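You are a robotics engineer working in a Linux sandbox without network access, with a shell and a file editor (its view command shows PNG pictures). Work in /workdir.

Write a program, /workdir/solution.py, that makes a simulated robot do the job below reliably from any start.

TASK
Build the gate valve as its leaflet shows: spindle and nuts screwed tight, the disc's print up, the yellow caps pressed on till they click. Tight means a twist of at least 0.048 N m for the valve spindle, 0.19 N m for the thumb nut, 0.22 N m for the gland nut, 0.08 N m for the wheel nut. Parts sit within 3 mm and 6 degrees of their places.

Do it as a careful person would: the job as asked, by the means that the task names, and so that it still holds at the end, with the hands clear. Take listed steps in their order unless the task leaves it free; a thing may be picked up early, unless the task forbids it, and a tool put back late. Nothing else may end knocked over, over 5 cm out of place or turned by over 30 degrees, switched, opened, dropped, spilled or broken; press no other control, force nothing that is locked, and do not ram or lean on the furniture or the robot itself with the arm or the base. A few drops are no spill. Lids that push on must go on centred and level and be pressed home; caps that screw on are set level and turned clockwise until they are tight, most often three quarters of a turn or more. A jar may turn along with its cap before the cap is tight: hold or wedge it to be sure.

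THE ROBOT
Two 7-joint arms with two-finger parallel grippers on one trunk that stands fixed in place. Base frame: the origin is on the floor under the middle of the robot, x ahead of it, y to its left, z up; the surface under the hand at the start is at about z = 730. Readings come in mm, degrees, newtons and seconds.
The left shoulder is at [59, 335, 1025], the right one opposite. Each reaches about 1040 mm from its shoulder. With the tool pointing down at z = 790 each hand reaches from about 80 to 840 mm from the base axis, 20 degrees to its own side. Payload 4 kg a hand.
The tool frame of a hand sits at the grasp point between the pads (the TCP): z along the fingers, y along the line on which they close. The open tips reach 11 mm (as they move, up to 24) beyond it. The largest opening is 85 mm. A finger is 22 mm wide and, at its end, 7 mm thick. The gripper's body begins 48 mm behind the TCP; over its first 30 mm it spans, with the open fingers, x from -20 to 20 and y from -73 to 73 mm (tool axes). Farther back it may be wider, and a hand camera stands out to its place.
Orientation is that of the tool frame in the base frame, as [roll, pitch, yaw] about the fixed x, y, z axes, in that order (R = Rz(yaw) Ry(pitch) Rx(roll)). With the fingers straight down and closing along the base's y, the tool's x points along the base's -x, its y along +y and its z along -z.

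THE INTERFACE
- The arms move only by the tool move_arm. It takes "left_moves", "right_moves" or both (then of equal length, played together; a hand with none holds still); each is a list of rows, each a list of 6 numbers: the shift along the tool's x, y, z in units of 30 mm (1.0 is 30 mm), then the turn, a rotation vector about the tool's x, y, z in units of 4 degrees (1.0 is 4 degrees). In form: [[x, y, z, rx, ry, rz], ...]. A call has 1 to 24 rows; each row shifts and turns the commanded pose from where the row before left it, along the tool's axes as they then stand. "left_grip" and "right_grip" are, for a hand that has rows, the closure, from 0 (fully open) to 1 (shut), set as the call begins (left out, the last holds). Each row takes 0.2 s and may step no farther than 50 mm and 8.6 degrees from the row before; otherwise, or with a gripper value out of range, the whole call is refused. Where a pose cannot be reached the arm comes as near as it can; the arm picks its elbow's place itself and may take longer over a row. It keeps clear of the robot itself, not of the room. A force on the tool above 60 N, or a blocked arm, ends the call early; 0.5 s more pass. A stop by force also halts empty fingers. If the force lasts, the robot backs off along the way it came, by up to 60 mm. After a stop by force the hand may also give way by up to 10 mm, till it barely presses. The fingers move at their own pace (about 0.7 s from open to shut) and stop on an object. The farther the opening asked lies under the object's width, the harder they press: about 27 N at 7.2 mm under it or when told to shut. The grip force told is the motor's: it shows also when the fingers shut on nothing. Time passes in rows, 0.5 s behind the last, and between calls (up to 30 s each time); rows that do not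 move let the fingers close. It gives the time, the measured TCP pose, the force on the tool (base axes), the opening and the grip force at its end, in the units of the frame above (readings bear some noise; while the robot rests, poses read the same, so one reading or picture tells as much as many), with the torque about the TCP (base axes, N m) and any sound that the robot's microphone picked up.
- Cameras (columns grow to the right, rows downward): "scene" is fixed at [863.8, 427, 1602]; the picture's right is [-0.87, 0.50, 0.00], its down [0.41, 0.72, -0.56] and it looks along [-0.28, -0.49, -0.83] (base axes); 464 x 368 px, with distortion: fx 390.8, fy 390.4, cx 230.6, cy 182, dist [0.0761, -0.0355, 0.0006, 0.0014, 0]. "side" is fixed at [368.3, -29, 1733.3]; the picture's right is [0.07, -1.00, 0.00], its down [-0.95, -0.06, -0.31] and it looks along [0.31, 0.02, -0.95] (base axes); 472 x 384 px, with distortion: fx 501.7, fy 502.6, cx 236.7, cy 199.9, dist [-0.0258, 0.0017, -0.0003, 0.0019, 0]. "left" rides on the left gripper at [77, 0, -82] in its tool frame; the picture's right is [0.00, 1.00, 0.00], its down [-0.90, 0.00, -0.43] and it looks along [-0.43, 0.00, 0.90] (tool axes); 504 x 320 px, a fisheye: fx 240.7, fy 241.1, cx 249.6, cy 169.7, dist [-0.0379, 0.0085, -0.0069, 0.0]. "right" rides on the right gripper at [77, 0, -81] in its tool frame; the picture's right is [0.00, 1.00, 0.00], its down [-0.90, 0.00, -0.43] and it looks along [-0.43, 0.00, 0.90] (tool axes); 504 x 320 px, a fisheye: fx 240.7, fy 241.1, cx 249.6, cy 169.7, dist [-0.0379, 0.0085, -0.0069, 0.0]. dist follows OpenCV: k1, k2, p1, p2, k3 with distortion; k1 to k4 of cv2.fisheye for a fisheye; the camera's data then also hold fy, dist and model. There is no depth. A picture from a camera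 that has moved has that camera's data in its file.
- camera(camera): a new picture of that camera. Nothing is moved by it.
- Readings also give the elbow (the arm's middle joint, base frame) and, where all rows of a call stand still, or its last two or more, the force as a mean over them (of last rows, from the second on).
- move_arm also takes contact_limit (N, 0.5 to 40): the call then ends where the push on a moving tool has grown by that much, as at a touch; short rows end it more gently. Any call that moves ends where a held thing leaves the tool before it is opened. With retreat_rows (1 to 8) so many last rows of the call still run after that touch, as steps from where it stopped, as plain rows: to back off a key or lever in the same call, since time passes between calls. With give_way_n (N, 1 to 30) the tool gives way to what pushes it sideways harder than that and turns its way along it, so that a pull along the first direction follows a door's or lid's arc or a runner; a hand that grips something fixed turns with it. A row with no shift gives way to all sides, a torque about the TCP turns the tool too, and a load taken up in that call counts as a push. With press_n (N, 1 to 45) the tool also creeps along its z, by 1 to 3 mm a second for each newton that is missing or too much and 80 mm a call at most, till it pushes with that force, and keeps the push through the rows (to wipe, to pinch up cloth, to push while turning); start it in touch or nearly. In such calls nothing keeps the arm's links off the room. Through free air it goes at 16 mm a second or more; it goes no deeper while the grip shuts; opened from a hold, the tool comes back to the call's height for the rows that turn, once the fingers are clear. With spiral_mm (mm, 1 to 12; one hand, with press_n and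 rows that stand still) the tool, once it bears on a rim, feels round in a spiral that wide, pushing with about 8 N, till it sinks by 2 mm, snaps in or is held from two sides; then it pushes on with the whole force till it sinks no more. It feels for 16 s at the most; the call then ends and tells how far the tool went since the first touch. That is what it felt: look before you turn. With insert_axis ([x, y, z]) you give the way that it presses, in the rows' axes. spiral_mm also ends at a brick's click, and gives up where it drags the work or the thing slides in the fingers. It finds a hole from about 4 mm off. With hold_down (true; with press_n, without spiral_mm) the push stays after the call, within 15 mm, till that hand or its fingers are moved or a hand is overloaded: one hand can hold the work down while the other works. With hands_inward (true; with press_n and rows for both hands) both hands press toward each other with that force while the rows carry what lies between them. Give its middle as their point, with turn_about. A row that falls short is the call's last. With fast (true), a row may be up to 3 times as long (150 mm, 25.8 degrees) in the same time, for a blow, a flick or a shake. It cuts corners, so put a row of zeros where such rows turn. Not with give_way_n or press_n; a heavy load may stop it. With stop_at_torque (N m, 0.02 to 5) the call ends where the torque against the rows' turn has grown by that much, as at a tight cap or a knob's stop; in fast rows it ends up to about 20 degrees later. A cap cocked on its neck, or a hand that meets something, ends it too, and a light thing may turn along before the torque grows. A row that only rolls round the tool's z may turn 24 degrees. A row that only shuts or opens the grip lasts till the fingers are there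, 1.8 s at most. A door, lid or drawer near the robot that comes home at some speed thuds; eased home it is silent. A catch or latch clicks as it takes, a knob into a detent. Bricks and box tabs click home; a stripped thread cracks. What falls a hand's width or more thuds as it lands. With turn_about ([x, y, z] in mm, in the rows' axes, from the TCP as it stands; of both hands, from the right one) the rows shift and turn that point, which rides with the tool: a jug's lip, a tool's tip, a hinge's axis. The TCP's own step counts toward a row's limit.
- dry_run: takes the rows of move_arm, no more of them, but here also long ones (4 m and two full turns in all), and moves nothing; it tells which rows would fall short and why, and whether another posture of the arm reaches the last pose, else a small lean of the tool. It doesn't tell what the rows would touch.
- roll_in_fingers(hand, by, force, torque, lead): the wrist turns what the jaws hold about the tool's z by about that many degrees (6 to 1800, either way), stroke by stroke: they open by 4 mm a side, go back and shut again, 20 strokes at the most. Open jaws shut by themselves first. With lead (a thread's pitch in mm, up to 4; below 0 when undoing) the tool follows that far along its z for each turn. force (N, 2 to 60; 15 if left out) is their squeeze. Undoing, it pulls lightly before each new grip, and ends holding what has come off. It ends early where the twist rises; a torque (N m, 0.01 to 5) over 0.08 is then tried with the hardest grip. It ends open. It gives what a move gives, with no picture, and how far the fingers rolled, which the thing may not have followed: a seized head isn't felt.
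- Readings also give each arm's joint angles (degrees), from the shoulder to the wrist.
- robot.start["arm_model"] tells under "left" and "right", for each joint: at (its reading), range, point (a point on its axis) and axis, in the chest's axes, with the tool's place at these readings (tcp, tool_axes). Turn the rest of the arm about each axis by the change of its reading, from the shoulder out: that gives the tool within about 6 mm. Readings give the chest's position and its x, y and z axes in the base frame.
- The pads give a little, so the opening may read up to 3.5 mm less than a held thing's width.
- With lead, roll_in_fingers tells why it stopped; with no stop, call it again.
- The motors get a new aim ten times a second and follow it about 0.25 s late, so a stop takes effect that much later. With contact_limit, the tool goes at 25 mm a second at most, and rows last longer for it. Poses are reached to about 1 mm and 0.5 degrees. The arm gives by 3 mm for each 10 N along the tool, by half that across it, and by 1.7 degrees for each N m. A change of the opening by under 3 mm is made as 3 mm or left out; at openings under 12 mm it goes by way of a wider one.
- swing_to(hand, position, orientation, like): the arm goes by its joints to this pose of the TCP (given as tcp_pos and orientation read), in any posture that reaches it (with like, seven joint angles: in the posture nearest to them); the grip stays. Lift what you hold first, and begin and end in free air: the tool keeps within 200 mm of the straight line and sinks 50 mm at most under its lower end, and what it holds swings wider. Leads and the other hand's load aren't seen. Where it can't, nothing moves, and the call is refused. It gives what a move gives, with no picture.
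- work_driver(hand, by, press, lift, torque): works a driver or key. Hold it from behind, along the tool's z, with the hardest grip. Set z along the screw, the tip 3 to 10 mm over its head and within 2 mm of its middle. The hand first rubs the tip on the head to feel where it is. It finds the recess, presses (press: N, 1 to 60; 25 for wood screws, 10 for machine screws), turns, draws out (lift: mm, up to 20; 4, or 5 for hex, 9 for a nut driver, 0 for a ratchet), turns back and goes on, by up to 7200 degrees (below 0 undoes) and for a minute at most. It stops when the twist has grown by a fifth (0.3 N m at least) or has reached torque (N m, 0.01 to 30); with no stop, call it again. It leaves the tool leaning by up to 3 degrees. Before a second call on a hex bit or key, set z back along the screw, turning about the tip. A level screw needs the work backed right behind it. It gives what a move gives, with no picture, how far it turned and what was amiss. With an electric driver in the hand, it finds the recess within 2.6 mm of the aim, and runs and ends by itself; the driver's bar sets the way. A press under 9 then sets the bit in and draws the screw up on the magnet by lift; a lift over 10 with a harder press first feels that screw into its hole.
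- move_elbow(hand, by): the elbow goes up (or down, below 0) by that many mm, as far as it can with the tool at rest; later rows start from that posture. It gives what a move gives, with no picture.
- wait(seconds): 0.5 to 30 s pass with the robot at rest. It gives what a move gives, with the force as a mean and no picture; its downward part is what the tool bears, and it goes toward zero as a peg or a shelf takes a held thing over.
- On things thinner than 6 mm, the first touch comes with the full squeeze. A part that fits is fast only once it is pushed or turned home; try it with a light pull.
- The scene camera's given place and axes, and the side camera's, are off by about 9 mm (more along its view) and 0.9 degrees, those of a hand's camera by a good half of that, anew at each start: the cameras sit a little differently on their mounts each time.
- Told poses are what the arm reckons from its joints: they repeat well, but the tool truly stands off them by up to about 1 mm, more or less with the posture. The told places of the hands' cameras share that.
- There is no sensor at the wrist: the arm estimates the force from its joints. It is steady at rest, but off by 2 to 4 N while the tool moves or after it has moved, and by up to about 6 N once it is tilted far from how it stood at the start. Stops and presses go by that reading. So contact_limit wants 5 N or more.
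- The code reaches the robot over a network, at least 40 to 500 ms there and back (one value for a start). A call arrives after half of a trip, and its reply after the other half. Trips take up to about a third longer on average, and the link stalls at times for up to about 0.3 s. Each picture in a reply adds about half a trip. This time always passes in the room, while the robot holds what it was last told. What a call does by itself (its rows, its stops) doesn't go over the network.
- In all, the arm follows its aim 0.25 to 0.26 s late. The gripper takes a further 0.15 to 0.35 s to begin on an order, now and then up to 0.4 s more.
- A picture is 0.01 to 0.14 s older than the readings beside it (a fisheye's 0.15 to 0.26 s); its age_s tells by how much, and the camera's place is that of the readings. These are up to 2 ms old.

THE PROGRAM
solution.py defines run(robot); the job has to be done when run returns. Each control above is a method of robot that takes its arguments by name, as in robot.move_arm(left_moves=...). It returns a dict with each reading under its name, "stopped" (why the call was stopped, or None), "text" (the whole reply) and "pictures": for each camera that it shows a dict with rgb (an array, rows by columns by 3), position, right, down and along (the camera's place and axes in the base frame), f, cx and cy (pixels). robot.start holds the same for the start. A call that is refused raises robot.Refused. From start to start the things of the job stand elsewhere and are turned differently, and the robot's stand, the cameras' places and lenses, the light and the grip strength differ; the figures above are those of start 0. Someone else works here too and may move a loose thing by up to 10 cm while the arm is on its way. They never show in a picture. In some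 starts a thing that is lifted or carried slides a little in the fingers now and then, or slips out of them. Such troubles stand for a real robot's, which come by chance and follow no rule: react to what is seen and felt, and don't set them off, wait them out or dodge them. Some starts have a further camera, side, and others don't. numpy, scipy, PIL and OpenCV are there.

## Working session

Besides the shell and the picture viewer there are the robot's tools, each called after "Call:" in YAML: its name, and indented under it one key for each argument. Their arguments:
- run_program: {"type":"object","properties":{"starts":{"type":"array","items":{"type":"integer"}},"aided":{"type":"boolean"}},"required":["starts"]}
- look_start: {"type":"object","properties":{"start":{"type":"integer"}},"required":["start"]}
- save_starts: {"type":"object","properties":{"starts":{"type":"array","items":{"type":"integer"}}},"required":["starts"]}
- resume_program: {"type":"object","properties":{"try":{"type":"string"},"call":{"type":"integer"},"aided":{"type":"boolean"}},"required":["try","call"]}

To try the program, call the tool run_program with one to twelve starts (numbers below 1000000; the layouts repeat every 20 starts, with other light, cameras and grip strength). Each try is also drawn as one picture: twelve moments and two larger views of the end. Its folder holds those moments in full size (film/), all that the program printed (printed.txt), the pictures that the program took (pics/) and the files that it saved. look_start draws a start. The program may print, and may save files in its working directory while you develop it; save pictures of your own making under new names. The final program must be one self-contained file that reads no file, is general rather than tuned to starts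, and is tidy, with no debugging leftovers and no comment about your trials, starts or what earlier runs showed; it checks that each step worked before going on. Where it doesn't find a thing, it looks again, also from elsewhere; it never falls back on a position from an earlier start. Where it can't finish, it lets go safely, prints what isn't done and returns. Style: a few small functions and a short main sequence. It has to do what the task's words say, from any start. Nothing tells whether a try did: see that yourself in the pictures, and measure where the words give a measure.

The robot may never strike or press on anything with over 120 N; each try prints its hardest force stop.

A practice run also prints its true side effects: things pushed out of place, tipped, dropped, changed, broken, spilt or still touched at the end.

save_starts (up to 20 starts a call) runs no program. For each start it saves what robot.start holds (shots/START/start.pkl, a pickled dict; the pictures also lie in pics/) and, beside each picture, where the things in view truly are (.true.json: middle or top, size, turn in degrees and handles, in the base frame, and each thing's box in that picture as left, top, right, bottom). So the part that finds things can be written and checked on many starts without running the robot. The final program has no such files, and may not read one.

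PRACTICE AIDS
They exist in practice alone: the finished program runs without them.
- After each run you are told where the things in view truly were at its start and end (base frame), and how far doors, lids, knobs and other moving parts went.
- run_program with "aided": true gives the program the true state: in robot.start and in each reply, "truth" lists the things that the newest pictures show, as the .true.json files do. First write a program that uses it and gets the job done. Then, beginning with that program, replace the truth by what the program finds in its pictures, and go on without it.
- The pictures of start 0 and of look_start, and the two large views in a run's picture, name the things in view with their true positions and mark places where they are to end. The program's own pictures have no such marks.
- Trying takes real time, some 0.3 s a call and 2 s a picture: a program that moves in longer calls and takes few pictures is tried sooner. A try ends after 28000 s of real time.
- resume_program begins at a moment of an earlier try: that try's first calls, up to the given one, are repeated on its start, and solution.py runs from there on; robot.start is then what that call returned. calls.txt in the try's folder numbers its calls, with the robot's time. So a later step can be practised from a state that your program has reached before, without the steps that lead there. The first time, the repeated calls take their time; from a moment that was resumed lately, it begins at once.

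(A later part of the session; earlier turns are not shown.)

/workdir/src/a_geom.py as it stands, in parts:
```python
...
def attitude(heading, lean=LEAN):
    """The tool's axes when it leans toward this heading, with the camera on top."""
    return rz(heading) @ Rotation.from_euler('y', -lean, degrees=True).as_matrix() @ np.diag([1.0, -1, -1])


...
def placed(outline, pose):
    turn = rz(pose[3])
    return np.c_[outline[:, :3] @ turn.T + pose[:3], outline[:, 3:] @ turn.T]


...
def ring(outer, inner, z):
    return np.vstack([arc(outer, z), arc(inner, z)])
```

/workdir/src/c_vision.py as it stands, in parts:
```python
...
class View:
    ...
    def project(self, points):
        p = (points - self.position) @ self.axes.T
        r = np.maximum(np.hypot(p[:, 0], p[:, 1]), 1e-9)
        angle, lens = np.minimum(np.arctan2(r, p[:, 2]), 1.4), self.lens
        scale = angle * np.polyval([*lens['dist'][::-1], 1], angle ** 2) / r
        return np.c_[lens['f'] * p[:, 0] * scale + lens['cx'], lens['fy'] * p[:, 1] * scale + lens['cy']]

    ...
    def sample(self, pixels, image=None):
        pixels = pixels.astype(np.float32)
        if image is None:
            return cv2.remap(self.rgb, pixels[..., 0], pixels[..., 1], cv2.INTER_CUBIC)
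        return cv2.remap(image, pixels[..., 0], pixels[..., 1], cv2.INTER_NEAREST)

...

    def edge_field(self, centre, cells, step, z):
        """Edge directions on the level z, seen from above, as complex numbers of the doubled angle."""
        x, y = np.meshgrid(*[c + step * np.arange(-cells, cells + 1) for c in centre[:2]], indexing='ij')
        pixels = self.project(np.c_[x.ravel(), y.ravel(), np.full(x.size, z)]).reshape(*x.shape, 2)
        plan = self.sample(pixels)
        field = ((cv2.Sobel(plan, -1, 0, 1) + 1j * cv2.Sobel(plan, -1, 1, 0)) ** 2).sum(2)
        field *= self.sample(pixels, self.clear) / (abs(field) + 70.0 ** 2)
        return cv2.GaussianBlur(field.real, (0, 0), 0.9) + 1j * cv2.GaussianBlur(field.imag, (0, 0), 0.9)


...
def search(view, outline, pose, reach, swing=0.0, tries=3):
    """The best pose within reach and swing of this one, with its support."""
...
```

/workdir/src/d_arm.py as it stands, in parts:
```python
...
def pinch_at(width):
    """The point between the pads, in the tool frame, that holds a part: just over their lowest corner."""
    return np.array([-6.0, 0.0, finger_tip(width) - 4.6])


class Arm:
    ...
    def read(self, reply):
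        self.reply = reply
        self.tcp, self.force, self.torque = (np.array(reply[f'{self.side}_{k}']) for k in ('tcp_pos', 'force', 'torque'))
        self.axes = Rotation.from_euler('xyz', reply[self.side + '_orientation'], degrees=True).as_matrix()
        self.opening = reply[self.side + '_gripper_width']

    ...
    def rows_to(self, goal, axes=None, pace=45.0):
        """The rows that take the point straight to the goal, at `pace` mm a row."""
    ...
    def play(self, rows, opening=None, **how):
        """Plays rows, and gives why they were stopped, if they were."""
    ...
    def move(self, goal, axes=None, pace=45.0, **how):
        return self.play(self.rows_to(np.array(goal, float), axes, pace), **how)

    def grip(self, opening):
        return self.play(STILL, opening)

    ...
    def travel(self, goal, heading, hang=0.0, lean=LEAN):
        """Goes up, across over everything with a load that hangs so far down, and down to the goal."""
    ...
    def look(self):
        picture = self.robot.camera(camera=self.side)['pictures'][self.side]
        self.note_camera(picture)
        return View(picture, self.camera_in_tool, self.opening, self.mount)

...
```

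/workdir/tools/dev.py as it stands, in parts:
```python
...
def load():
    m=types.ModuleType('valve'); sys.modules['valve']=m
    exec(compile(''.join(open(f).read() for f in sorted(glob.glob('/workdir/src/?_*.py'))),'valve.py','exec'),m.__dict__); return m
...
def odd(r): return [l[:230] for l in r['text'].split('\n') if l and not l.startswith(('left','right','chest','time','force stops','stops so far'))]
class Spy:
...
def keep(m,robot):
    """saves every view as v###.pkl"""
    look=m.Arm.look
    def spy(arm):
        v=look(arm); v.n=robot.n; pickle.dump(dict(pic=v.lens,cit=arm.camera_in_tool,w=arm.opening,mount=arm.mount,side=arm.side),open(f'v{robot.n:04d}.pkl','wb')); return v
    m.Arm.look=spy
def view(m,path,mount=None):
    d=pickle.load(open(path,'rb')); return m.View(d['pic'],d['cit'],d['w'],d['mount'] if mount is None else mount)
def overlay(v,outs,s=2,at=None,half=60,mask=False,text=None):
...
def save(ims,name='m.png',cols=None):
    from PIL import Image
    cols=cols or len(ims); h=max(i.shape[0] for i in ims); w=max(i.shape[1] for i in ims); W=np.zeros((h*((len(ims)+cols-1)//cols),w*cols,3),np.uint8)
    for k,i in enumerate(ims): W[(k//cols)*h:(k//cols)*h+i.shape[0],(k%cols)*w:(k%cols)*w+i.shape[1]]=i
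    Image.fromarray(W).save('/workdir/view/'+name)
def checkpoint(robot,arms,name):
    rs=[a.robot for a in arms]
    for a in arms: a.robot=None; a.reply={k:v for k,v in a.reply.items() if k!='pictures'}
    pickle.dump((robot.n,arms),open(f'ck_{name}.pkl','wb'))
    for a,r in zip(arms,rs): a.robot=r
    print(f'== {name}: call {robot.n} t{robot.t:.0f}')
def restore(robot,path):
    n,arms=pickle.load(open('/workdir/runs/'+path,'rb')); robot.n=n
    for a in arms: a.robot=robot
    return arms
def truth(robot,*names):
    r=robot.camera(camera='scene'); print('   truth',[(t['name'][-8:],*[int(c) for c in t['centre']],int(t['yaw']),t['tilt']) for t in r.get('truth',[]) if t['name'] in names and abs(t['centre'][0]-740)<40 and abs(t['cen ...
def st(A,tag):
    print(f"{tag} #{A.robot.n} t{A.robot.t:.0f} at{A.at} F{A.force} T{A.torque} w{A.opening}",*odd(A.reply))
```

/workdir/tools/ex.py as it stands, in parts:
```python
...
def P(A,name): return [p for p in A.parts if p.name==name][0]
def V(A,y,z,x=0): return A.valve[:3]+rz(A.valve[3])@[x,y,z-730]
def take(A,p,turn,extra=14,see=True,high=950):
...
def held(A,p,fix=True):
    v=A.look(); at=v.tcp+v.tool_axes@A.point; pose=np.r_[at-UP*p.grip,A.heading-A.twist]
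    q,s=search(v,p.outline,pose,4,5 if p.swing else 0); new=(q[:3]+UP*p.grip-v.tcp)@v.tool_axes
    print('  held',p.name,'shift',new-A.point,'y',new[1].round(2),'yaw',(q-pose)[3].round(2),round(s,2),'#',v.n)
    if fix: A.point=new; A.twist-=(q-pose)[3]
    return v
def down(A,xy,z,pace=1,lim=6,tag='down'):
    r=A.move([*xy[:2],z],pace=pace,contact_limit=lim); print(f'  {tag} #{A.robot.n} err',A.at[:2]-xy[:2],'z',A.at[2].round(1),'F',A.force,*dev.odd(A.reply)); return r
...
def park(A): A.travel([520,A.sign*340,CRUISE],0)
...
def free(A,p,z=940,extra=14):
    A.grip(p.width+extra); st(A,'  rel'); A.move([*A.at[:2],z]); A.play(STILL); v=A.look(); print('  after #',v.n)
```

View /workdir/view/m.png

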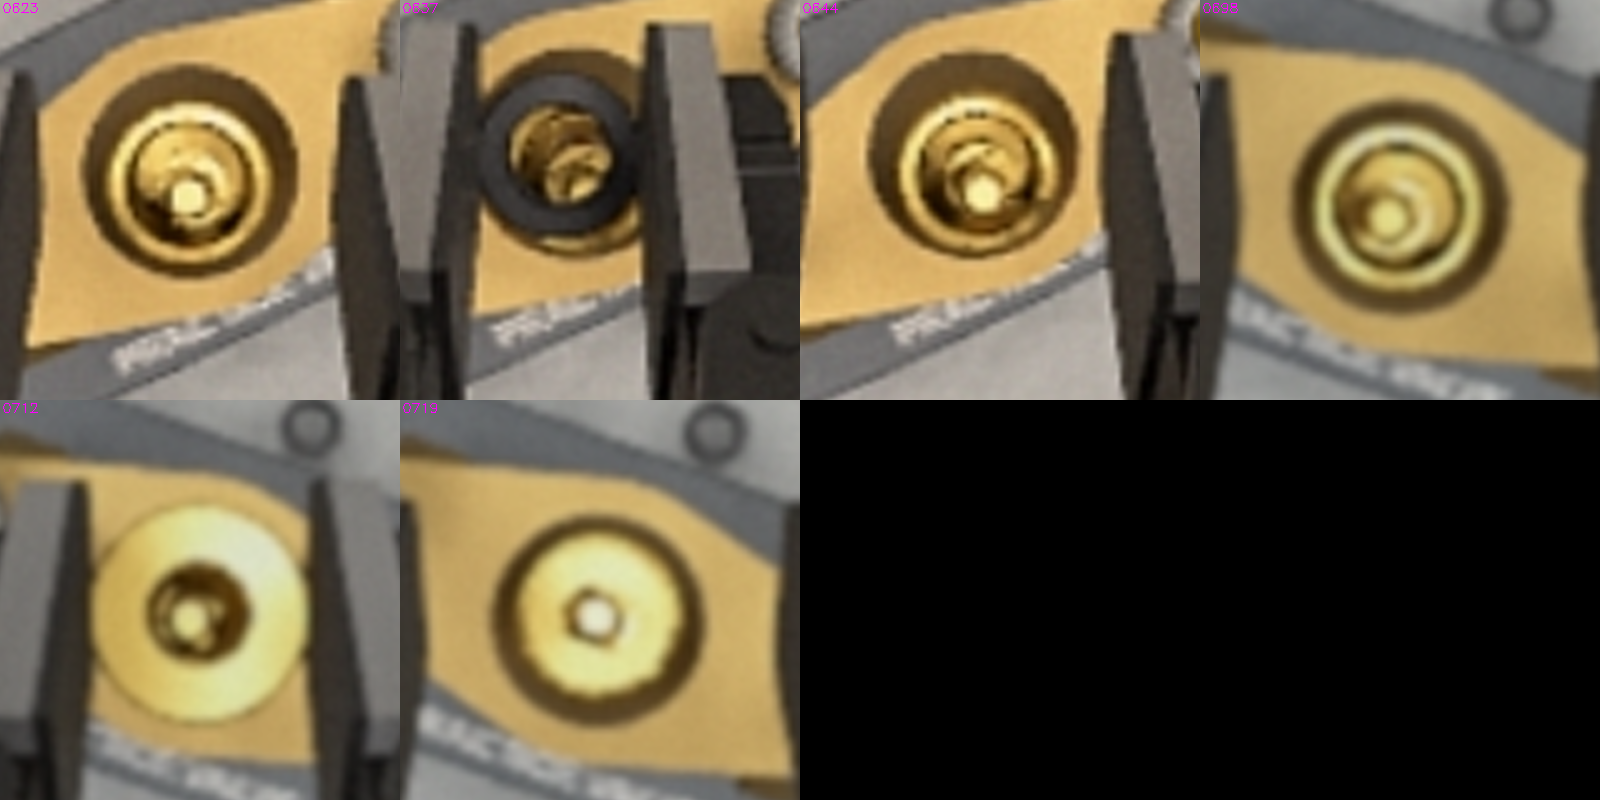

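```bash
cd /workdir; cat > tools/t8.py <<'EOF'
import sys; sys.path.insert(0,'/workdir/tools')
from ex import *
L,R=pickle.load(open('runs/020_start0/ck_caps.pkl','rb'))[1]
ims=[]
for n,A in ((623,L),(644,L),(666,L),(688,L),(698,R)):
    v=dev.view(m,f'runs/020_start0/v{n:04d}.pkl')
    o=np.vstack([ring(12.5,9.6,875.5)])
    q,s=search(v,o,np.r_[A.valve[:2],0,0],3); 
    q2,s2=fit([v],arc(2.5,924),q,'xy',(2,1.5,1.5))
    q3,s3=search(v,arc(2.5,924),q,1.5)
    print(n,q[:2]-A.valve[:2],s,q2[:2]-A.valve[:2],s2,q3[:2]-A.valve[:2],s3, v.position)
    ims.append(dev.overlay(v,[placed(o,q),placed(arc(2.5,924),q2)],8,[*q[:2],900],25))
dev.save(ims,cols=5)
EOF
python3 tools/t8.py
```

```text
623 [-0.02  0.83] 0.9538461538461539 [-0.55  1.02] 0.6875 [-1.02  0.38] 0.875 [ 746.74  -22.95 1063.26]
644 [-0.03  1.32] 0.9076923076923077 [0.98 1.42] 0.625 [1.18 0.52] 0.75 [ 753.94  -21.76 1069.26]
666 [-0.06  1.03] 0.9538461538461539 [1.02 0.53] 0.5625 [-3.47 -1.08] 0.6875 [ 753.55  -21.85 1068.87]
688 [-0.14  1.1 ] 0.9692307692307692 [-0.49  1.03] 0.6875 [2.16 2.35] 0.9375 [ 752.85  -21.65 1068.68]
698 [-0.51  0.86] 1.0 [-1.32  0.86] 0.6875 [-1.71  0.34] 0.875 [ 739.04  -21.2  1059.1 ]
```

View /workdir/view/m.png

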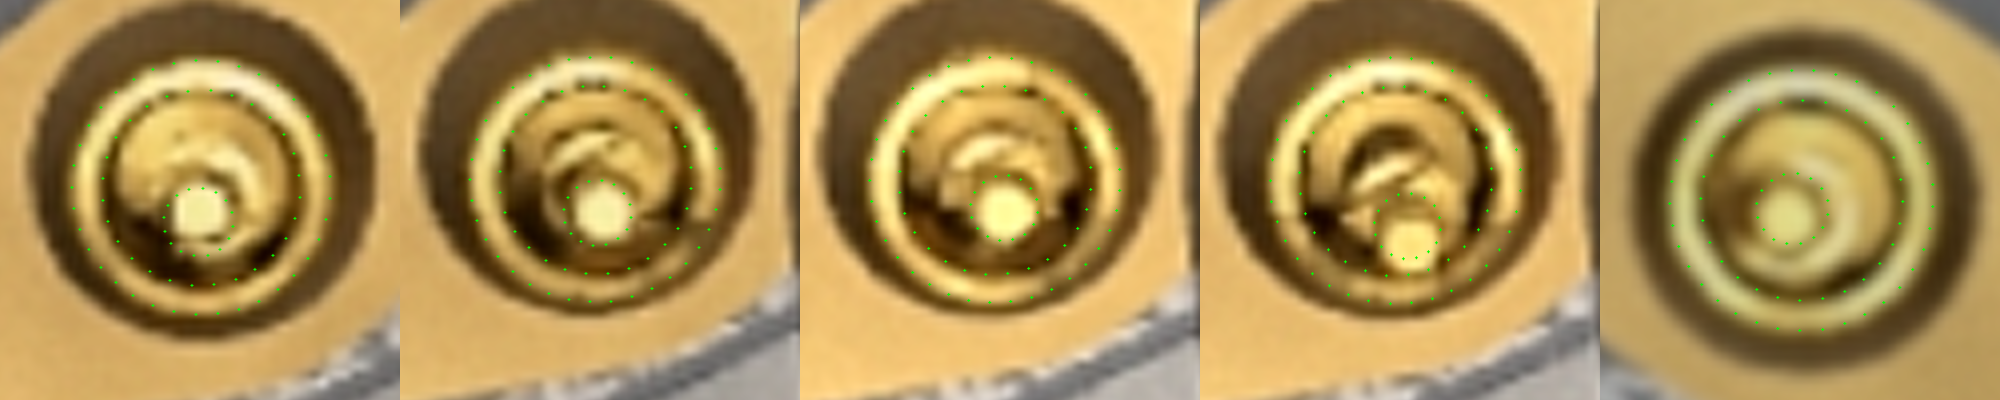

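```bash
cd /workdir; grep -h "^tip\|^stud" runs/01[5-9]_start0/printed.txt; python3 - <<'EOF'
import re
s=open('/workdir/src/c_vision.py').read()
old=s[s.index("    def edge_field"):s.index("        field = ((cv2.Sobel")]
new='''    def plan(self, centre, cells, step, z):
        """The pixels of a square grid on the level z."""
        x, y = np.meshgrid(*[c + step * np.arange(-cells, cells + 1) for c in centre[:2]], indexing='ij')
        return self.project(np.c_[x.ravel(), y.ravel(), np.full(x.size, z)]).reshape(*x.shape, 2)

    def edge_field(self, centre, cells, step, z):
        """Edge directions on the level z, seen from above, as complex numbers of the doubled angle."""
        pixels = self.plan(centre, cells, step, z)
        plan = self.sample(pixels)
'''
s=s.replace(old,new)
s=s.rstrip('\n')+'''


def bright_spot(view, near, radius, reach, step=0.2):
    """The flat, bright end of a chamfered rod within reach of a point, and its contrast all round."""
    cells = int((reach + radius + 1) / step)
    grey = view.sample(view.plan(near, cells, step, near[2])).mean(2)

    def around(r):
        shifts = (arc(r, 0, count=12)[:, :2] / step).round().astype(int)
        return np.array([np.roll(grey, -shift, (0, 1)) for shift in shifts])
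    contrast = np.sort(around(radius - 0.7) - around(radius + 0.7), axis=0)[:6].mean(0)
    offsets = step * (np.indices(grey.shape) - cells)
    contrast = cv2.GaussianBlur(contrast, (0, 0), 1.0) * (np.hypot(*offsets) < reach)
    i, j = np.unravel_index(contrast.argmax(), grey.shape)
    return np.r_[near[:2] + offsets[:, i, j], near[2]], contrast[i, j]


'''
open('/workdir/src/c_vision.py','w').write(s)
EOF
cat > tools/t8.py <<'EOF'
import sys; sys.path.insert(0,'/workdir/tools')
from ex import *
import re,glob
ims=[]
items=[('020_start0',n,0) for n in (623,644,666,688,698,712,719)]
for f in glob.glob('runs/01[4-9]_start0/printed.txt'):
    for l in open(f):
        if l.startswith('tip'): items.append((f.split('/')[1],int(re.search(r'# (\d+)',l)[1]),0))
        if l.startswith('stud'): items.append((f.split('/')[1],int(re.search(r'# (\d+)',l)[1]),1))
for run,n,k in items:
    v=dev.view(m,f'runs/{run}/v{n:04d}.pkl')
    near=np.array([740,-20,924.]) if not k else np.array([740,-20+54*np.sign(v.position[1]+20),846.])
    for r in (1.7,1.9,2.1) if not k else (2.7,3,3.3):
        q,c=bright_spot(v,near,r,5); print(run,n,r,q-near,int(c),end=' | ')
    print()
    q,c=bright_spot(v,near,3 if k else 1.9,5)
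    ims.append(dev.overlay(v,[placed(arc(3 if k else 1.9,0),[*q,0])],6,q,22))
dev.save(ims,cols=7)
EOF
python3 tools/t8.py
```

```text
tip [ 0.18 -0.07] 0.875 # 179 tcp diff [-0.3   0.92 -0.33]
tip [-0.98  0.31] 0.9375 # 206 tcp diff [-0.37  1.32 -0.08]
stud [-1.03 -0.11] 1.0 # 243 tcp diff [-1.71 -0.45 -0.46]
stud [-0.43 -0.14] 1.0 # 248 tcp diff [-0.82 -1.15 -0.26]
020_start0 623 1.7 [0.8 1.  0. ] 78 | 020_start0 623 1.9 [1. 1. 0.] 82 | 020_start0 623 2.1 [0.8 1.2 0. ] 65 | 
020_start0 644 1.7 [1.4 1.4 0. ] 76 | 020_start0 644 1.9 [1.4 1.4 0. ] 94 | 020_start0 644 2.1 [1.4 1.6 0. ] 96 | 
020_start0 666 1.7 [1.4 1.  0. ] 74 | 020_start0 666 1.9 [1.4 1.  0. ] 94 | 020_start0 666 2.1 [1.2 1.2 0. ] 102 | 
020_start0 688 1.7 [-1.2  2.   0. ] 72 | 020_start0 688 1.9 [-1.2  2.   0. ] 85 | 020_start0 688 2.1 [-1.2  2.   0. ] 80 | 
020_start0 698 1.7 [-2.4  0.4  0. ] 52 | 020_start0 698 1.9 [-2.4  0.6  0. ] 50 | 020_start0 698 2.1 [-2.4  0.8  0. ] 39 | 
020_start0 712 1.7 [-2.6  0.2  0. ] 64 | 020_start0 712 1.9 [-2.6  0.2  0. ] 76 | 020_start0 712 2.1 [-2.6  0.2  0. ] 73 | 
020_start0 719 1.7 [-2.2 -0.4  0. ] 63 | 020_start0 719 1.9 [-2.2 -0.2  0. ] 66 | 020_start0 719 2.1 [-2.2 -0.2  0. ] 57 | 
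016_start0 179 1.7 [1.  1.2 0. ] 79 | 016_start0 179 1.9 [1.  1.2 0. ] 90 | 016_start0 179 2.1 [1.  1.2 0. ] 73 | 
016_start0 206 1.7 [0.  1.4 0. ] 84 | 016_start0 206 1.9 [0.  1.4 0. ] 94 | 016_start0 206 2.1 [0.  1.6 0. ] 69 | 
016_start0 243 2.7 [-1.4 -0.8  0. ] 59 | 016_start0 243 3 [-1.4 -0.8  0. ] 82 | 016_start0 243 3.3 [-1.4 -0.8  0. ] 76 | 
016_start0 248 2.7 [-0.8 -0.8  0. ] 66 | 016_start0 248 3 [-0.8 -0.8  0. ] 92 | 016_start0 248 3.3 [-0.8 -0.8  0. ] 86 | 
```

View /workdir/view/m.png

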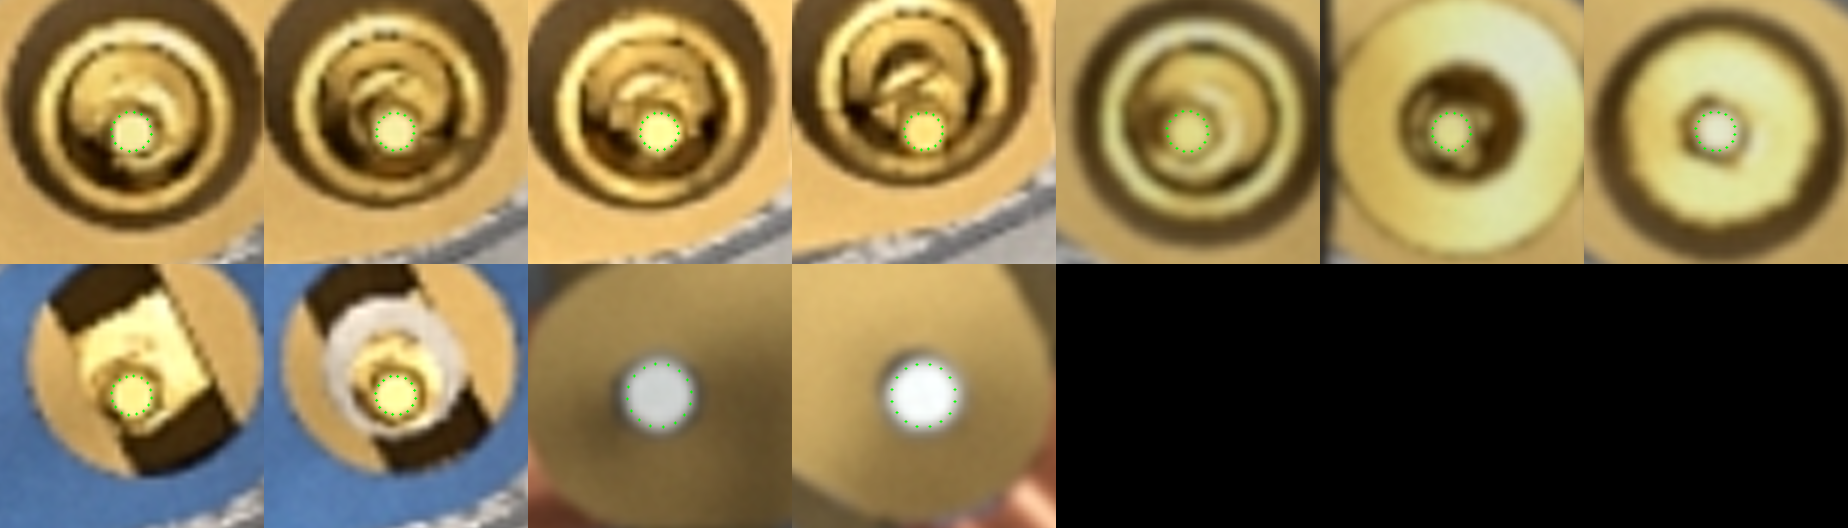

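```bash
cd /workdir; cat >> tools/ex.py <<'EOF'
def tip(A,h,z=934):
    A.travel(V(A,0,z),h); A.play(STILL); v=A.look(); q,s=bright_spot(v,V(A,0,924),1.9,4.5); n,s2=search(v,ring(12.5,9.6,875.5),np.r_[A.valve[:2],0,0],3); print('tip',q[:2]-A.valve[:2],s,'neck',n[:2]-A.valve[:2],s2,'#',v.n); return q,n
def over(A,p,h,axis,z1,end,pace=2):
    A.travel([*axis[:2],932+p.grip],h,p.grip); A.play(STILL); v=held(A,p); c,s=bright_spot(v,np.r_[axis[:2],924],1.9,3.2); print('  tip',c[:2]-axis[:2],s)
    A.move([*c[:2],927+p.grip]); down(A,c,z1+p.grip,2,9)
    down(A,axis,end+p.grip,pace,9); print('  foot',A.at[2]-p.grip)
EOF
cat > solution.py <<'EOF'
import sys; sys.path.insert(0,'/workdir/tools')
from ex import *
def run(robot):
    robot=dev.Spy(robot); dev.keep(m,robot)
    arms=L,R=dev.restore(robot,'020_start0/ck_caps.pkl')
    L.point=pinch_at(18); L.grip(32); c,n=tip(L,-27); L.axis=n
    for k in (1,2,3):
        p=P(L,f'packing ring {k}'); take(L,p,-27); over(L,p,-27,n,896,877.5); free(L,p,940); dev.truth(robot,'packing ring')
    park(L); dev.checkpoint(robot,arms,'rings')
    R.point=pinch_at(22); R.grip(36); c,n=tip(R,20); R.axis=n
    p=P(R,'gland'); take(R,p,15); over(R,p,20,n,896,867); free(R,p,940); dev.truth(robot,'packing gland')
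    dev.checkpoint(robot,arms,'gland')
    p=P(R,'gland nut'); print(p.pose); take(R,p,15); over(R,p,90,n,896,860,1); dev.truth(robot,'gland nut')
    dev.checkpoint(robot,arms,'gnut0')
EOF
```

```text
(no output)
```

Call:
resume_program:
  try: "020_start0"
  call: 617
  aided: true

```text
start 0: the program ran to its end; ended at 1556 s after 122 calls; force stops 0; side effects: gv stem is still touched; picture: runs/021_start0/film.png
truly, at the start (base frame, mm): gate wedge middle [735.0, 276.0, 785.0], turned -96.0 degrees; thrust washer middle [724.0, 163.0, 757.0], turned -96.0 degrees; bonnet gasket middle [571.0, 238.0, 758.0], turned -96.0 degrees; valve bonnet middle [621.0, 33.0, 762.0], turned -76.0 degrees; bonnet washer middle [744.0, -276.0, 757.0], turned -110.0 degrees; bonnet washer middle [692.0, -257.0, 757.0], turned -110.0 degrees; packing ring middle [660.0, 283.0, 757.0], turned -96.0 degrees; packing ring middle [654.0, 229.0, 757.0], turned -96.0 degrees; packing ring middle [648.0, 176.0, 757.0], turned -96.0 degrees; packing gland middle [640.0, -238.0, 754.0], turned -110.0 degrees; spare handwheel middle [611.0, -122.0, 734.0], turned -49.0 degrees; wheel disc middle [622.0, -288.0, 757.0], turned -110.0 degrees; valve spindle middle [730.0, 216.0, 807.0], turned -96.0 degrees; thumb nut middle [725.0, -326.0, 755.0], turned -110.0 degrees; stud cap middle [706.0, -377.0, 755.0], turned -110.0 degrees; thumb nut middle [673.0, -307.0, 755.0], turned -110.0 degrees
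truly, at the end (base frame, mm): bonnet gasket middle [739.0, -21.0, 809.0], turned -90.0 degrees; valve bonnet middle [740.0, -19.0, 843.0], turned -90.0 degrees; packing ring middle [740.0, -19.0, 867.0], turned -93.0 degrees; packing ring middle [740.0, -19.0, 861.0], turned -99.0 degrees; packing ring middle [740.0, -19.0, 855.0], turned -90.0 degrees; packing gland middle [740.0, -19.0, 876.0], turned -107.0 degrees; spare handwheel middle [611.0, -122.0, 734.0], turned -49.0 degrees; wheel disc middle [622.0, -288.0, 757.0], turned -110.0 degrees; valve spindle middle [740.0, -19.0, 865.0], turned -90.0 degrees; thumb nut middle [740.0, -74.0, 829.0], turned -53.0 degrees; stud cap middle [740.0, -74.0, 846.0], turned -84.0 degrees; thumb nut middle [740.0, 34.0, 829.0], turned -164.0 degrees; stud cap middle [740.0, 34.0, 846.0], turned -144.0 degrees; gland nut middle [571.0, -300.0, 758.0], turned -105.0 degrees; wheel nut middle [603.0, -339.0, 754.0], turned -110.0 degrees; gate valve leaflet middle [976.0, -78.0, 863.0], turned -93.0 degrees

  after # 644
   truth [('ing ring', 740, -20, 855, -92, 0)]
packing ring 2 seen [-0.22  0.14  0.    0.  ] 1.0 # 650
  grip err [ 0.02 -0.28  0.51] w 17.8 F [0.8 1.  3.3]
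  held packing ring 2 shift [-0.13 -0.16 -0.11] y -0.45 yaw 0.0 0.94 # 659
  tip [ 0.8 -0.4] 127.78578
  down #661 err [-0.24 -0.05] z 899.6 F [-0.6  0.4  4.8]
  down #662 err [ 0.51 -0.13] z 882.3 F [-1.6  1.   6.1]
  foot 878.8022457958884
  rel #663 t1440 at[740.77 -18.14 880.8 ] F[-1.   1.1  1.5] T[-0.11 -0.24 -0.24] w31.4
  after # 666
   truth [('ing ring', 740, -20, 877, -104, 7), ('ing ring', 740, -19, 855, -90, 0)]
packing ring 3 seen [-0.09  0.34  0.    0.  ] 1.0 # 672
  grip err [0.22 0.11 0.27] w 17.8 F [-1.   1.1  4.6]
  held packing ring 3 shift [-0.06 -0.75 -0.04] y -0.46 yaw 0.0 0.76 # 681
  tip [ 0.  -0.4] 110.12221
  down #683 err [-0.2  -0.25] z 899.6 F [0.4 1.9 3.9]
  down #684 err [ 0.39 -0.59] z 885.2 F [-3.8  3.7  8.4]
  foot 881.7388412731992
  rel #685 t1473 at[740.94 -18.83 885.04] F[-1.6  2.5  3.9] T[-0.17 -0.14 -0.3 ] w31.8
  after # 688
   truth [('ing ring', 740, -19, 883, -98, 6), ('ing ring', 740, -19, 877, -104, 6), ('ing ring', 740, -19, 855, -90, 0)]
== rings: call 692 t1482
tip [-0.8  0.6] 63.282967 neck [-0.8   0.74] 1.0 # 698
gland seen [-0.17 -0.42  0.    0.  ] 1.0 # 703
  grip err [ 0.07 -0.22 -0.08] w 22.9 F [-2.2 -3.2  1.8]
  held gland shift [-0.07  0.5  -0.06] y 0.27 yaw 0.0 0.84 # 712
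  tip [ 0.4 -0.6] 98.59362
  down #714 err [-0.78 -0.02] z 907.7 F [-1.4 -4.6  1.7]
  down #715 err [ 0.13 -0.32] z 882.3 F [ 0.  -2.2  3.8]
  foot 870.27530752869
  rel #716 t1523 at[738.07 -21.22 879.13] F[-2.2 -3.5 -0.7] T[ 0.47 -0.31  0.34] w36.6
  after # 719
   truth [('ng gland', 740, -20, 876, -107, 0)]
== gland: call 720 t1525
[ 579.75 -241.46  748.    -20.27]
gland nut seen [-4.21 -6.32  0.    0.  ] 0.0 # 726
  grip err [ 0.18 -0.21  0.22] w 0.0 F [-1.5 -5.2  1.4]
  held gland nut shift [ 2.68 -0.92  2.08] y -1.12 yaw 0.0 0.21 # 735
  tip [ 2.6 -0.2] 1.1159481
  down #737 err [ 0.7  -0.58] z 927.4 F [-2.2 -2.3  3.6] stopped in row 13 (right hand): the force on the tool changed by as much as was asked; the commanded pose now lies on the row's line, as far along as the tool got
  down #738 err [ 2.63 -0.42] z 926.9 F [-1.9 -2.3  2.4] stopped in row 11 (right hand): the force on the tool changed by as much as was asked; the commanded pose now lies on the row's line, as far along as the tool got
  foot 912.8548732749734
   truth []
== gnut0: call 739 t1556
```

```bash
cd /workdir; cat >> tools/ex.py <<'EOF'
def quiet(A,c,h0,h1,wopen,dz,n,lean=38,name=None):
    out=[]
    for k in range(n):
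        A.play(STILL*5+A.rows_to(c-UP*dz,attitude(h1,lean))+STILL*3,0); out.append(-A.torque@A.axes[:,2]); o=dev.odd(A.reply)
        if o: print(k,o)
        c=c-UP*dz; A.grip(wopen); A.move(c,attitude(h0,lean))
        if name and k%3==2: dev.truth(A.robot,name)
    print('  ax',np.array(out),'#',A.robot.n,A.robot.t); return c
EOF
cat > solution.py <<'EOF'
import sys; sys.path.insert(0,'/workdir/tools')
from ex import *
def run(robot):
    robot=dev.Spy(robot); dev.keep(m,robot)
    arms=L,R=dev.restore(robot,'021_start0/ck_gland.pkl'); n=R.axis
    p=P(R,'gland nut'); p.pose[:2]=570.5,-300; take(R,p,15); over(R,p,90,n,896,860,1); dev.truth(robot,'gland nut')
    dev.checkpoint(robot,arms,'gnut0')
    c=R.at.copy(); c[:2]=n[:2]
    R.move(c-UP*.5,attitude(-15)); st(R,'turn'); R.grip(43); dev.truth(robot,'gland nut'); R.move(c,attitude(90))
    quiet(R,c,90,-15,43,.4,6,name='gland nut')
    dev.checkpoint(robot,arms,'gnut1')
EOF
```

```text
(no output)
```

Call:
resume_program:
  try: "021_start0"
  call: 720
  aided: true

```text
start 0: the program ran to its end; ended at 1636 s after 44 calls; force stops 0; side effects: none; picture: runs/022_start0/film.png
truly, at the start (base frame, mm): gate wedge middle [735.0, 276.0, 785.0], turned -96.0 degrees; thrust washer middle [724.0, 163.0, 757.0], turned -96.0 degrees; bonnet gasket middle [571.0, 238.0, 758.0], turned -96.0 degrees; valve bonnet middle [621.0, 33.0, 762.0], turned -76.0 degrees; bonnet washer middle [744.0, -276.0, 757.0], turned -110.0 degrees; bonnet washer middle [692.0, -257.0, 757.0], turned -110.0 degrees; packing ring middle [660.0, 283.0, 757.0], turned -96.0 degrees; packing ring middle [654.0, 229.0, 757.0], turned -96.0 degrees; packing ring middle [648.0, 176.0, 757.0], turned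 -96.0 degrees; packing gland middle [640.0, -238.0, 754.0], turned -110.0 degrees; spare handwheel middle [611.0, -122.0, 734.0], turned -49.0 degrees; wheel disc middle [622.0, -288.0, 757.0], turned -110.0 degrees; valve spindle middle [730.0, 216.0, 807.0], turned -96.0 degrees; thumb nut middle [725.0, -326.0, 755.0], turned -110.0 degrees; stud cap middle [706.0, -377.0, 755.0], turned -110.0 degrees; thumb nut middle [673.0, -307.0, 755.0], turned -110.0 degrees
truly, at the end (base frame, mm): bonnet gasket middle [739.0, -21.0, 809.0], turned -90.0 degrees; valve bonnet middle [740.0, -19.0, 843.0], turned -90.0 degrees; packing ring middle [740.0, -20.0, 867.0], turned -92.0 degrees; packing ring middle [740.0, -20.0, 861.0], turned -98.0 degrees; packing ring middle [740.0, -20.0, 855.0], turned -90.0 degrees; packing gland middle [740.0, -20.0, 876.0], turned -107.0 degrees; spare handwheel middle [611.0, -122.0, 734.0], turned -49.0 degrees; wheel disc middle [622.0, -288.0, 757.0], turned -110.0 degrees; valve spindle middle [740.0, -20.0, 865.0], turned -90.0 degrees; thumb nut middle [740.0, -74.0, 829.0], turned -53.0 degrees; stud cap middle [740.0, -74.0, 846.0], turned -84.0 degrees; thumb nut middle [740.0, 34.0, 829.0], turned -164.0 degrees; stud cap middle [740.0, 34.0, 846.0], turned -144.0 degrees; gland nut middle [740.0, -19.0, 880.0], turned -44.0 degrees; wheel nut middle [603.0, -339.0, 754.0], turned -110.0 degrees; gate valve leaflet middle [976.0, -78.0, 863.0], turned -93.0 degrees
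gland nut seen [-0.59 -0.27  0.    0.  ] 1.0 # 726
  grip err [ 0.5  -0.8   0.02] w 34.4 F [-1.5 -3.9  1.1]
  held gland nut shift [0.03 1.15 0.02] y 0.47 yaw 0.0 0.89 # 735
  tip [ 0.8 -0.4] 34.208782
  down #737 err [-0.43 -0.47] z 909.8 F [-3.5 -0.7  0.3]
  down #739 err [ 1.29 -0.14] z 886.9 F [-2.3 -1.2  2. ] stopped in row 8 (right hand): the force on the tool changed by as much as was asked; the commanded pose now lies on the row's line, as far along as the tool got
  foot 872.912427107331
   truth [('land nut', 740, -19, 883, -31, 0)]
== gnut0: call 740 t1561
turn #741 t1565 at[738.78 -19.52 886.63] F[ 0.7 -2.9 -1.2] T[ 0.4  -0.17  0.59] w34.4
   truth [('land nut', 740, -19, 882, -135, 0)]
   truth [('land nut', 740, -19, 881, -89, 0)]
   truth [('land nut', 740, -19, 880, -44, 0)]
  ax [ 0.16  0.07 -0.01  0.19  0.02  0.17] # 764 1635.1
== gnut1: call 764 t1635
```

```bash
cd /workdir; cat > solution.py <<'EOF'
import sys; sys.path.insert(0,'/workdir/tools')
from ex import *
def run(robot):
    robot=dev.Spy(robot); dev.keep(m,robot)
    arms=L,R=dev.restore(robot,'022_start0/ck_gnut1.pkl'); n=R.axis
    c=np.r_[n[:2],883.8]
    for k in range(16):
        c=quiet(R,c,90,-15,43,.42 if k<12 else 0,1); dev.truth(robot,'gland nut','packing gland')
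    R.move(c+UP*55); R.play(STILL); R.look()
    dev.checkpoint(robot,arms,'gnut2')
EOF
```

```text
(no output)
```

Call:
resume_program:
  try: "022_start0"
  call: 764
  aided: true

```text
start 0: the program ran to its end; ended at 1812 s after 67 calls; force stops 0; side effects: none; picture: runs/023_start0/film.png
truly, at the start (base frame, mm): gate wedge middle [735.0, 276.0, 785.0], turned -96.0 degrees; thrust washer middle [724.0, 163.0, 757.0], turned -96.0 degrees; bonnet gasket middle [571.0, 238.0, 758.0], turned -96.0 degrees; valve bonnet middle [621.0, 33.0, 762.0], turned -76.0 degrees; bonnet washer middle [744.0, -276.0, 757.0], turned -110.0 degrees; bonnet washer middle [692.0, -257.0, 757.0], turned -110.0 degrees; packing ring middle [660.0, 283.0, 757.0], turned -96.0 degrees; packing ring middle [654.0, 229.0, 757.0], turned -96.0 degrees; packing ring middle [648.0, 176.0, 757.0], turned -96.0 degrees; packing gland middle [640.0, -238.0, 754.0], turned -110.0 degrees; spare handwheel middle [611.0, -122.0, 734.0], turned -49.0 degrees; wheel disc middle [622.0, -288.0, 757.0], turned -110.0 degrees; valve spindle middle [730.0, 216.0, 807.0], turned -96.0 degrees; thumb nut middle [725.0, -326.0, 755.0], turned -110.0 degrees; stud cap middle [706.0, -377.0, 755.0], turned -110.0 degrees; thumb nut middle [673.0, -307.0, 755.0], turned -110.0 degrees
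truly, at the end (base frame, mm): bonnet gasket middle [739.0, -21.0, 809.0], turned -90.0 degrees; valve bonnet middle [740.0, -19.0, 843.0], turned -90.0 degrees; packing gland middle [740.0, -20.0, 876.0], turned -108.0 degrees; spare handwheel middle [611.0, -122.0, 734.0], turned -49.0 degrees; wheel disc middle [622.0, -288.0, 757.0], turned -110.0 degrees; valve spindle middle [740.0, -20.0, 865.0], turned -90.0 degrees; thumb nut middle [740.0, -74.0, 829.0], turned -53.0 degrees; stud cap middle [740.0, -74.0, 846.0], turned -84.0 degrees; thumb nut middle [740.0, 34.0, 829.0], turned -163.0 degrees; stud cap middle [740.0, 34.0, 846.0], turned -144.0 degrees; gland nut middle [740.0, -19.0, 877.0], turned -52.0 degrees; wheel nut middle [603.0, -339.0, 754.0], turned -110.0 degrees; gate valve leaflet middle [976.0, -78.0, 863.0], turned -93.0 degrees; slotted parts board middle [646.0, 230.0, 752.0], turned -96.0 degrees; pegged parts board middle [645.0, -297.0, 745.0], turned -110.0 degrees
  ax [0.1] # 767 1646.1
   truth [('ng gland', 740, -20, 876, -107, 0), ('land nut', 740, -19, 879, -149, 0)]
  ax [0.07] # 771 1656.7
   truth [('ng gland', 740, -20, 876, -107, 0), ('land nut', 740, -19, 879, 107, 0)]
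  ax [0.16] # 775 1667.5
   truth [('ng gland', 740, -20, 876, -107, 0), ('land nut', 740, -19, 878, 1, 0)]
  ax [0.2] # 779 1678.2
   truth [('ng gland', 740, -20, 876, -107, 0), ('land nut', 740, -19, 878, -103, 0)]
  ax [0.13] # 783 1689.3
   truth [('ng gland', 740, -20, 876, -107, 0), ('land nut', 740, -19, 877, 151, 0)]
  ax [-0.06] # 787 1700.2
   truth [('ng gland', 740, -20, 876, -107, 0), ('land nut', 740, -19, 877, 47, 0)]
  ax [0.13] # 791 1711.2
   truth [('ng gland', 740, -20, 876, -107, 0), ('land nut', 740, -19, 877, -47, 0)]
  ax [0.36] # 795 1722.4
   truth [('ng gland', 740, -20, 876, -107, 0), ('land nut', 740, -19, 877, -49, 0)]
  ax [0.45] # 799 1733.1
   truth [('ng gland', 740, -20, 876, -107, 0), ('land nut', 740, -19, 877, -49, 0)]
  ax [0.27] # 803 1743.8
   truth [('ng gland', 740, -20, 876, -107, 0), ('land nut', 740, -19, 877, -49, 0)]
  ax [0.35] # 807 1754.6
   truth [('ng gland', 740, -20, 876, -107, 0), ('land nut', 740, -19, 877, -50, 0)]
  ax [0.5] # 811 1765.3
   truth [('ng gland', 740, -20, 876, -108, 0), ('land nut', 740, -19, 877, -50, 0)]
  ax [0.31] # 815 1776.1
   truth [('ng gland', 740, -20, 876, -108, 0), ('land nut', 740, -19, 877, -51, 0)]
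  ax [0.35] # 819 1786.9
   truth [('ng gland', 740, -20, 876, -108, 0), ('land nut', 740, -19, 877, -51, 0)]
  ax [0.46] # 823 1797.9
   truth [('ng gland', 740, -20, 876, -108, 0), ('land nut', 740, -19, 877, -51, 0)]
  ax [0.41] # 827 1808.7
   truth [('ng gland', 740, -20, 876, -108, 0), ('land nut', 740, -19, 877, -52, 0)]
== gnut2: call 831 t1811
```

```bash
cd /workdir; cat > solution.py <<'EOF'
import sys; sys.path.insert(0,'/workdir/tools')
from ex import *
def one(A,c,h0,h1,wopen,off=(0,0,0),lean=38,tag='',mode='',name='gland nut'):
    A.move(c,attitude(h0,lean)); off=np.array(off,float)
    if mode=='': rows=STILL*5+A.rows_to(c+rz(h0)@off)
    else: rows=[]
    n=6
    for k in range(1,n+1):
        h=h0+(h1-h0)*k/n; rows+=A.rows_to(c+rz(h)@off,attitude(h,lean))
    A.play(rows+STILL*(3 if mode=='' else 1),0); T=-A.torque@A.axes[:,2]; F=A.force; w=A.opening; g=A.reply[A.side+'_gripper_force']
    A.grip(wopen); F=(F-A.force)@rz(h1); T2=-A.torque@A.axes[:,2]
    r=A.robot.camera(camera='scene'); print(tag,[t['yaw'] for t in r['truth'] if t['name']==name],f'T {T:.2f} {T2:.2f} F',F,'w',w,'g',g,*dev.odd(A.reply))
    A.move(c)
def run(robot):
    robot=dev.Spy(robot); dev.keep(m,robot)
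    arms=L,R=dev.restore(robot,'023_start0/ck_gnut2.pkl'); n=R.axis
    c=np.r_[n[:2],879]; R.move(c+UP*20); p0=R.point.copy()
    one(R,c,60,15,43,tag='base')
    for d in ((6,0,-4),(6,0,-9)):
        R.point=p0+d
        for k in range(2): one(R,c,60,15,43,tag=f'deep{d}')
    R.point=p0+(6,0,-4)
    for off in ((0,2.5,0),(0,-2.5,0),(0,5,0),(0,-5,0)):
        for k in range(2): one(R,c,60,15,43,off,tag=f'off{off}')
    for k in range(3): one(R,c,90,-10,43,tag='shut while turning',mode='x')
    R.move(c,attitude(40)); R.grip(0)
    for d in ((1,0,0),(0,0,1)):
        for s in (1,-1,1,-1):
            R.move(c+rz(40)@d*5*s,pace=1); print(d,s,R.force@rz(40),(R.at-c)@rz(40))
        R.move(c)
    R.grip(43); R.move(c+UP*55)
EOF
```

```text
(no output)
```

Call:
resume_program:
  try: "023_start0"
  call: 831
  aided: true

```text
start 0: the program ran to its end; ended at 1985 s after 95 calls; force stops 0; side effects: none; picture: runs/024_start0/film.png
truly, at the start (base frame, mm): gate wedge middle [735.0, 276.0, 785.0], turned -96.0 degrees; thrust washer middle [724.0, 163.0, 757.0], turned -96.0 degrees; bonnet gasket middle [571.0, 238.0, 758.0], turned -96.0 degrees; valve bonnet middle [621.0, 33.0, 762.0], turned -76.0 degrees; bonnet washer middle [744.0, -276.0, 757.0], turned -110.0 degrees; bonnet washer middle [692.0, -257.0, 757.0], turned -110.0 degrees; packing ring middle [660.0, 283.0, 757.0], turned -96.0 degrees; packing ring middle [654.0, 229.0, 757.0], turned -96.0 degrees; packing ring middle [648.0, 176.0, 757.0], turned -96.0 degrees; packing gland middle [640.0, -238.0, 754.0], turned -110.0 degrees; spare handwheel middle [611.0, -122.0, 734.0], turned -49.0 degrees; wheel disc middle [622.0, -288.0, 757.0], turned -110.0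 degrees; valve spindle middle [730.0, 216.0, 807.0], turned -96.0 degrees; thumb nut middle [725.0, -326.0, 755.0], turned -110.0 degrees; stud cap middle [706.0, -377.0, 755.0], turned -110.0 degrees; thumb nut middle [673.0, -307.0, 755.0], turned -110.0 degrees
truly, at the end (base frame, mm): bonnet gasket middle [739.0, -21.0, 809.0], turned -90.0 degrees; valve bonnet middle [740.0, -19.0, 843.0], turned -90.0 degrees; spare handwheel middle [611.0, -122.0, 734.0], turned -49.0 degrees; wheel disc middle [622.0, -288.0, 757.0], turned -110.0 degrees; valve spindle middle [740.0, -20.0, 865.0], turned -90.0 degrees; thumb nut middle [740.0, -74.0, 829.0], turned -53.0 degrees; stud cap middle [740.0, -74.0, 846.0], turned -84.0 degrees; thumb nut middle [740.0, 34.0, 829.0], turned -163.0 degrees; stud cap middle [740.0, 34.0, 846.0], turned -144.0 degrees; gland nut middle [740.0, -19.0, 877.0], turned -55.0 degrees; wheel nut middle [603.0, -339.0, 754.0], turned -110.0 degrees; gate valve leaflet middle [976.0, -78.0, 863.0], turned -93.0 degrees; slotted parts board middle [646.0, 230.0, 752.0], turned -96.0 degrees; pegged parts board middle [645.0, -297.0, 745.0], turned -110.0 degrees
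base [-52.0] T 0.33 0.30 F [-0.81 -3.41  0.6 ] w 34.0 g 26.8
deep(6, 0, -4) [-52.0] T 0.47 0.25 F [-2.02 -4.84  0.4 ] w 34.0 g 26.9
deep(6, 0, -4) [-52.0] T 0.19 0.12 F [ 0.82 -0.43  0.8 ] w 34.0 g 26.6
deep(6, 0, -9) [-53.0] T 0.20 -0.08 F [-0.63 -4.28 -0.2 ] w 34.0 g 25.9
deep(6, 0, -9) [-53.0] T 0.47 0.16 F [-1.25 -3.5   0.8 ] w 34.0 g 26.5
off(0, 2.5, 0) [-53.0] T 0.49 0.09 F [ 2.55 -2.86  1.3 ] w 34.0 g 26.7
off(0, 2.5, 0) [-54.0] T 0.31 0.04 F [ 1.67 -0.34 -0.6 ] w 34.0 g 26.6
off(0, -2.5, 0) [-54.0] T 0.46 0.08 F [-2.37  3.53 -0.5 ] w 34.0 g 27.0
off(0, -2.5, 0) [-54.0] T 0.40 0.06 F [-1.05  2.25 -1.3 ] w 34.0 g 26.8
off(0, 5, 0) [-54.0] T 0.36 0.12 F [ 3.35 -4.11  0.2 ] w 33.7 g 26.9
off(0, 5, 0) [-54.0] T 0.32 0.11 F [ 1.94 -5.9   0.  ] w 34.0 g 26.4
off(0, -5, 0) [-55.0] T 0.49 0.01 F [-3.14  4.88 -0.9 ] w 33.7 g 26.9
off(0, -5, 0) [-55.0] T 0.37 0.01 F [-1.61  3.64 -0.2 ] w 33.7 g 26.8
shut while turning [-55.0] T 0.24 0.07 F [ 0.06  2.55 -0.5 ] w 33.3 g 26.5
shut while turning [-55.0] T 0.04 0.25 F [-1.94  3.52  1.1 ] w 33.3 g 26.8
shut while turning [-55.0] T 0.02 0.09 F [ 0.21  2.27 -0.9 ] w 33.3 g 27.3
(1, 0, 0) 1 [-14.55  -1.63   4.7 ] [-0.53 -0.62  0.6 ]
(1, 0, 0) -1 [-6.19 -2.25  2.7 ] [-0.54 -0.56  0.64]
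(1, 0, 0) 1 [-16.78  -1.33   5.9 ] [ 0.18 -0.56  0.4 ]
(1, 0, 0) -1 [-5.77 -3.77  2.9 ] [ 0.2  -0.53  0.38]
(0, 0, 1) 1 [-3.38 -4.34 -2.5 ] [ 0.18 -0.53  0.36]
(0, 0, 1) -1 [-5.56 -4.6   3.9 ] [ 0.22 -0.55  0.29]
(0, 0, 1) 1 [-3.03 -5.16 -1.6 ] [ 0.2  -0.55  0.38]
(0, 0, 1) -1 [-5.72 -5.26  4.9 ] [ 0.17 -0.51  0.31]
```

```bash
cd /workdir; cat > solution.py <<'EOF'
import sys; sys.path.insert(0,'/workdir/tools')
from ex import *
def run(robot):
    robot=dev.Spy(robot); dev.keep(m,robot)
    arms=L,R=dev.restore(robot,'023_start0/ck_gnut2.pkl'); n=R.axis
    c=np.r_[n[:2],879]; R.move(c+UP*20,attitude(30)); p0=R.point.copy()
    for dp in ((0,0,0),(6,0,-7)):
      R.point=p0+dp
      for d in ((-1,0,0),(1,0,0),(0,0,1)):
        R.move(c,attitude(30)); R.play(STILL*2); R.grip(0); d=rz(30)@d; a0=R.at; F0=R.force; out=[]
        for k in range(12):
            step=(d@R.aim[1]/30).tolist()+[0,0,0]
            R.read(robot.move_arm(right_moves=[step]*2)); out.append(f'{(R.at-a0)@d:.1f}/{-(R.force-F0)@d:.0f}')
            if (R.at-a0)@d>2.5: break
        print(dp,d,*out,R.opening)
        R.read(robot.move_arm(right_moves=[(-np.array(step)).tolist()]*(2*k+2))); R.grip(43)
    R.move(c+UP*55)
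EOF
```

```text
(no output)
```

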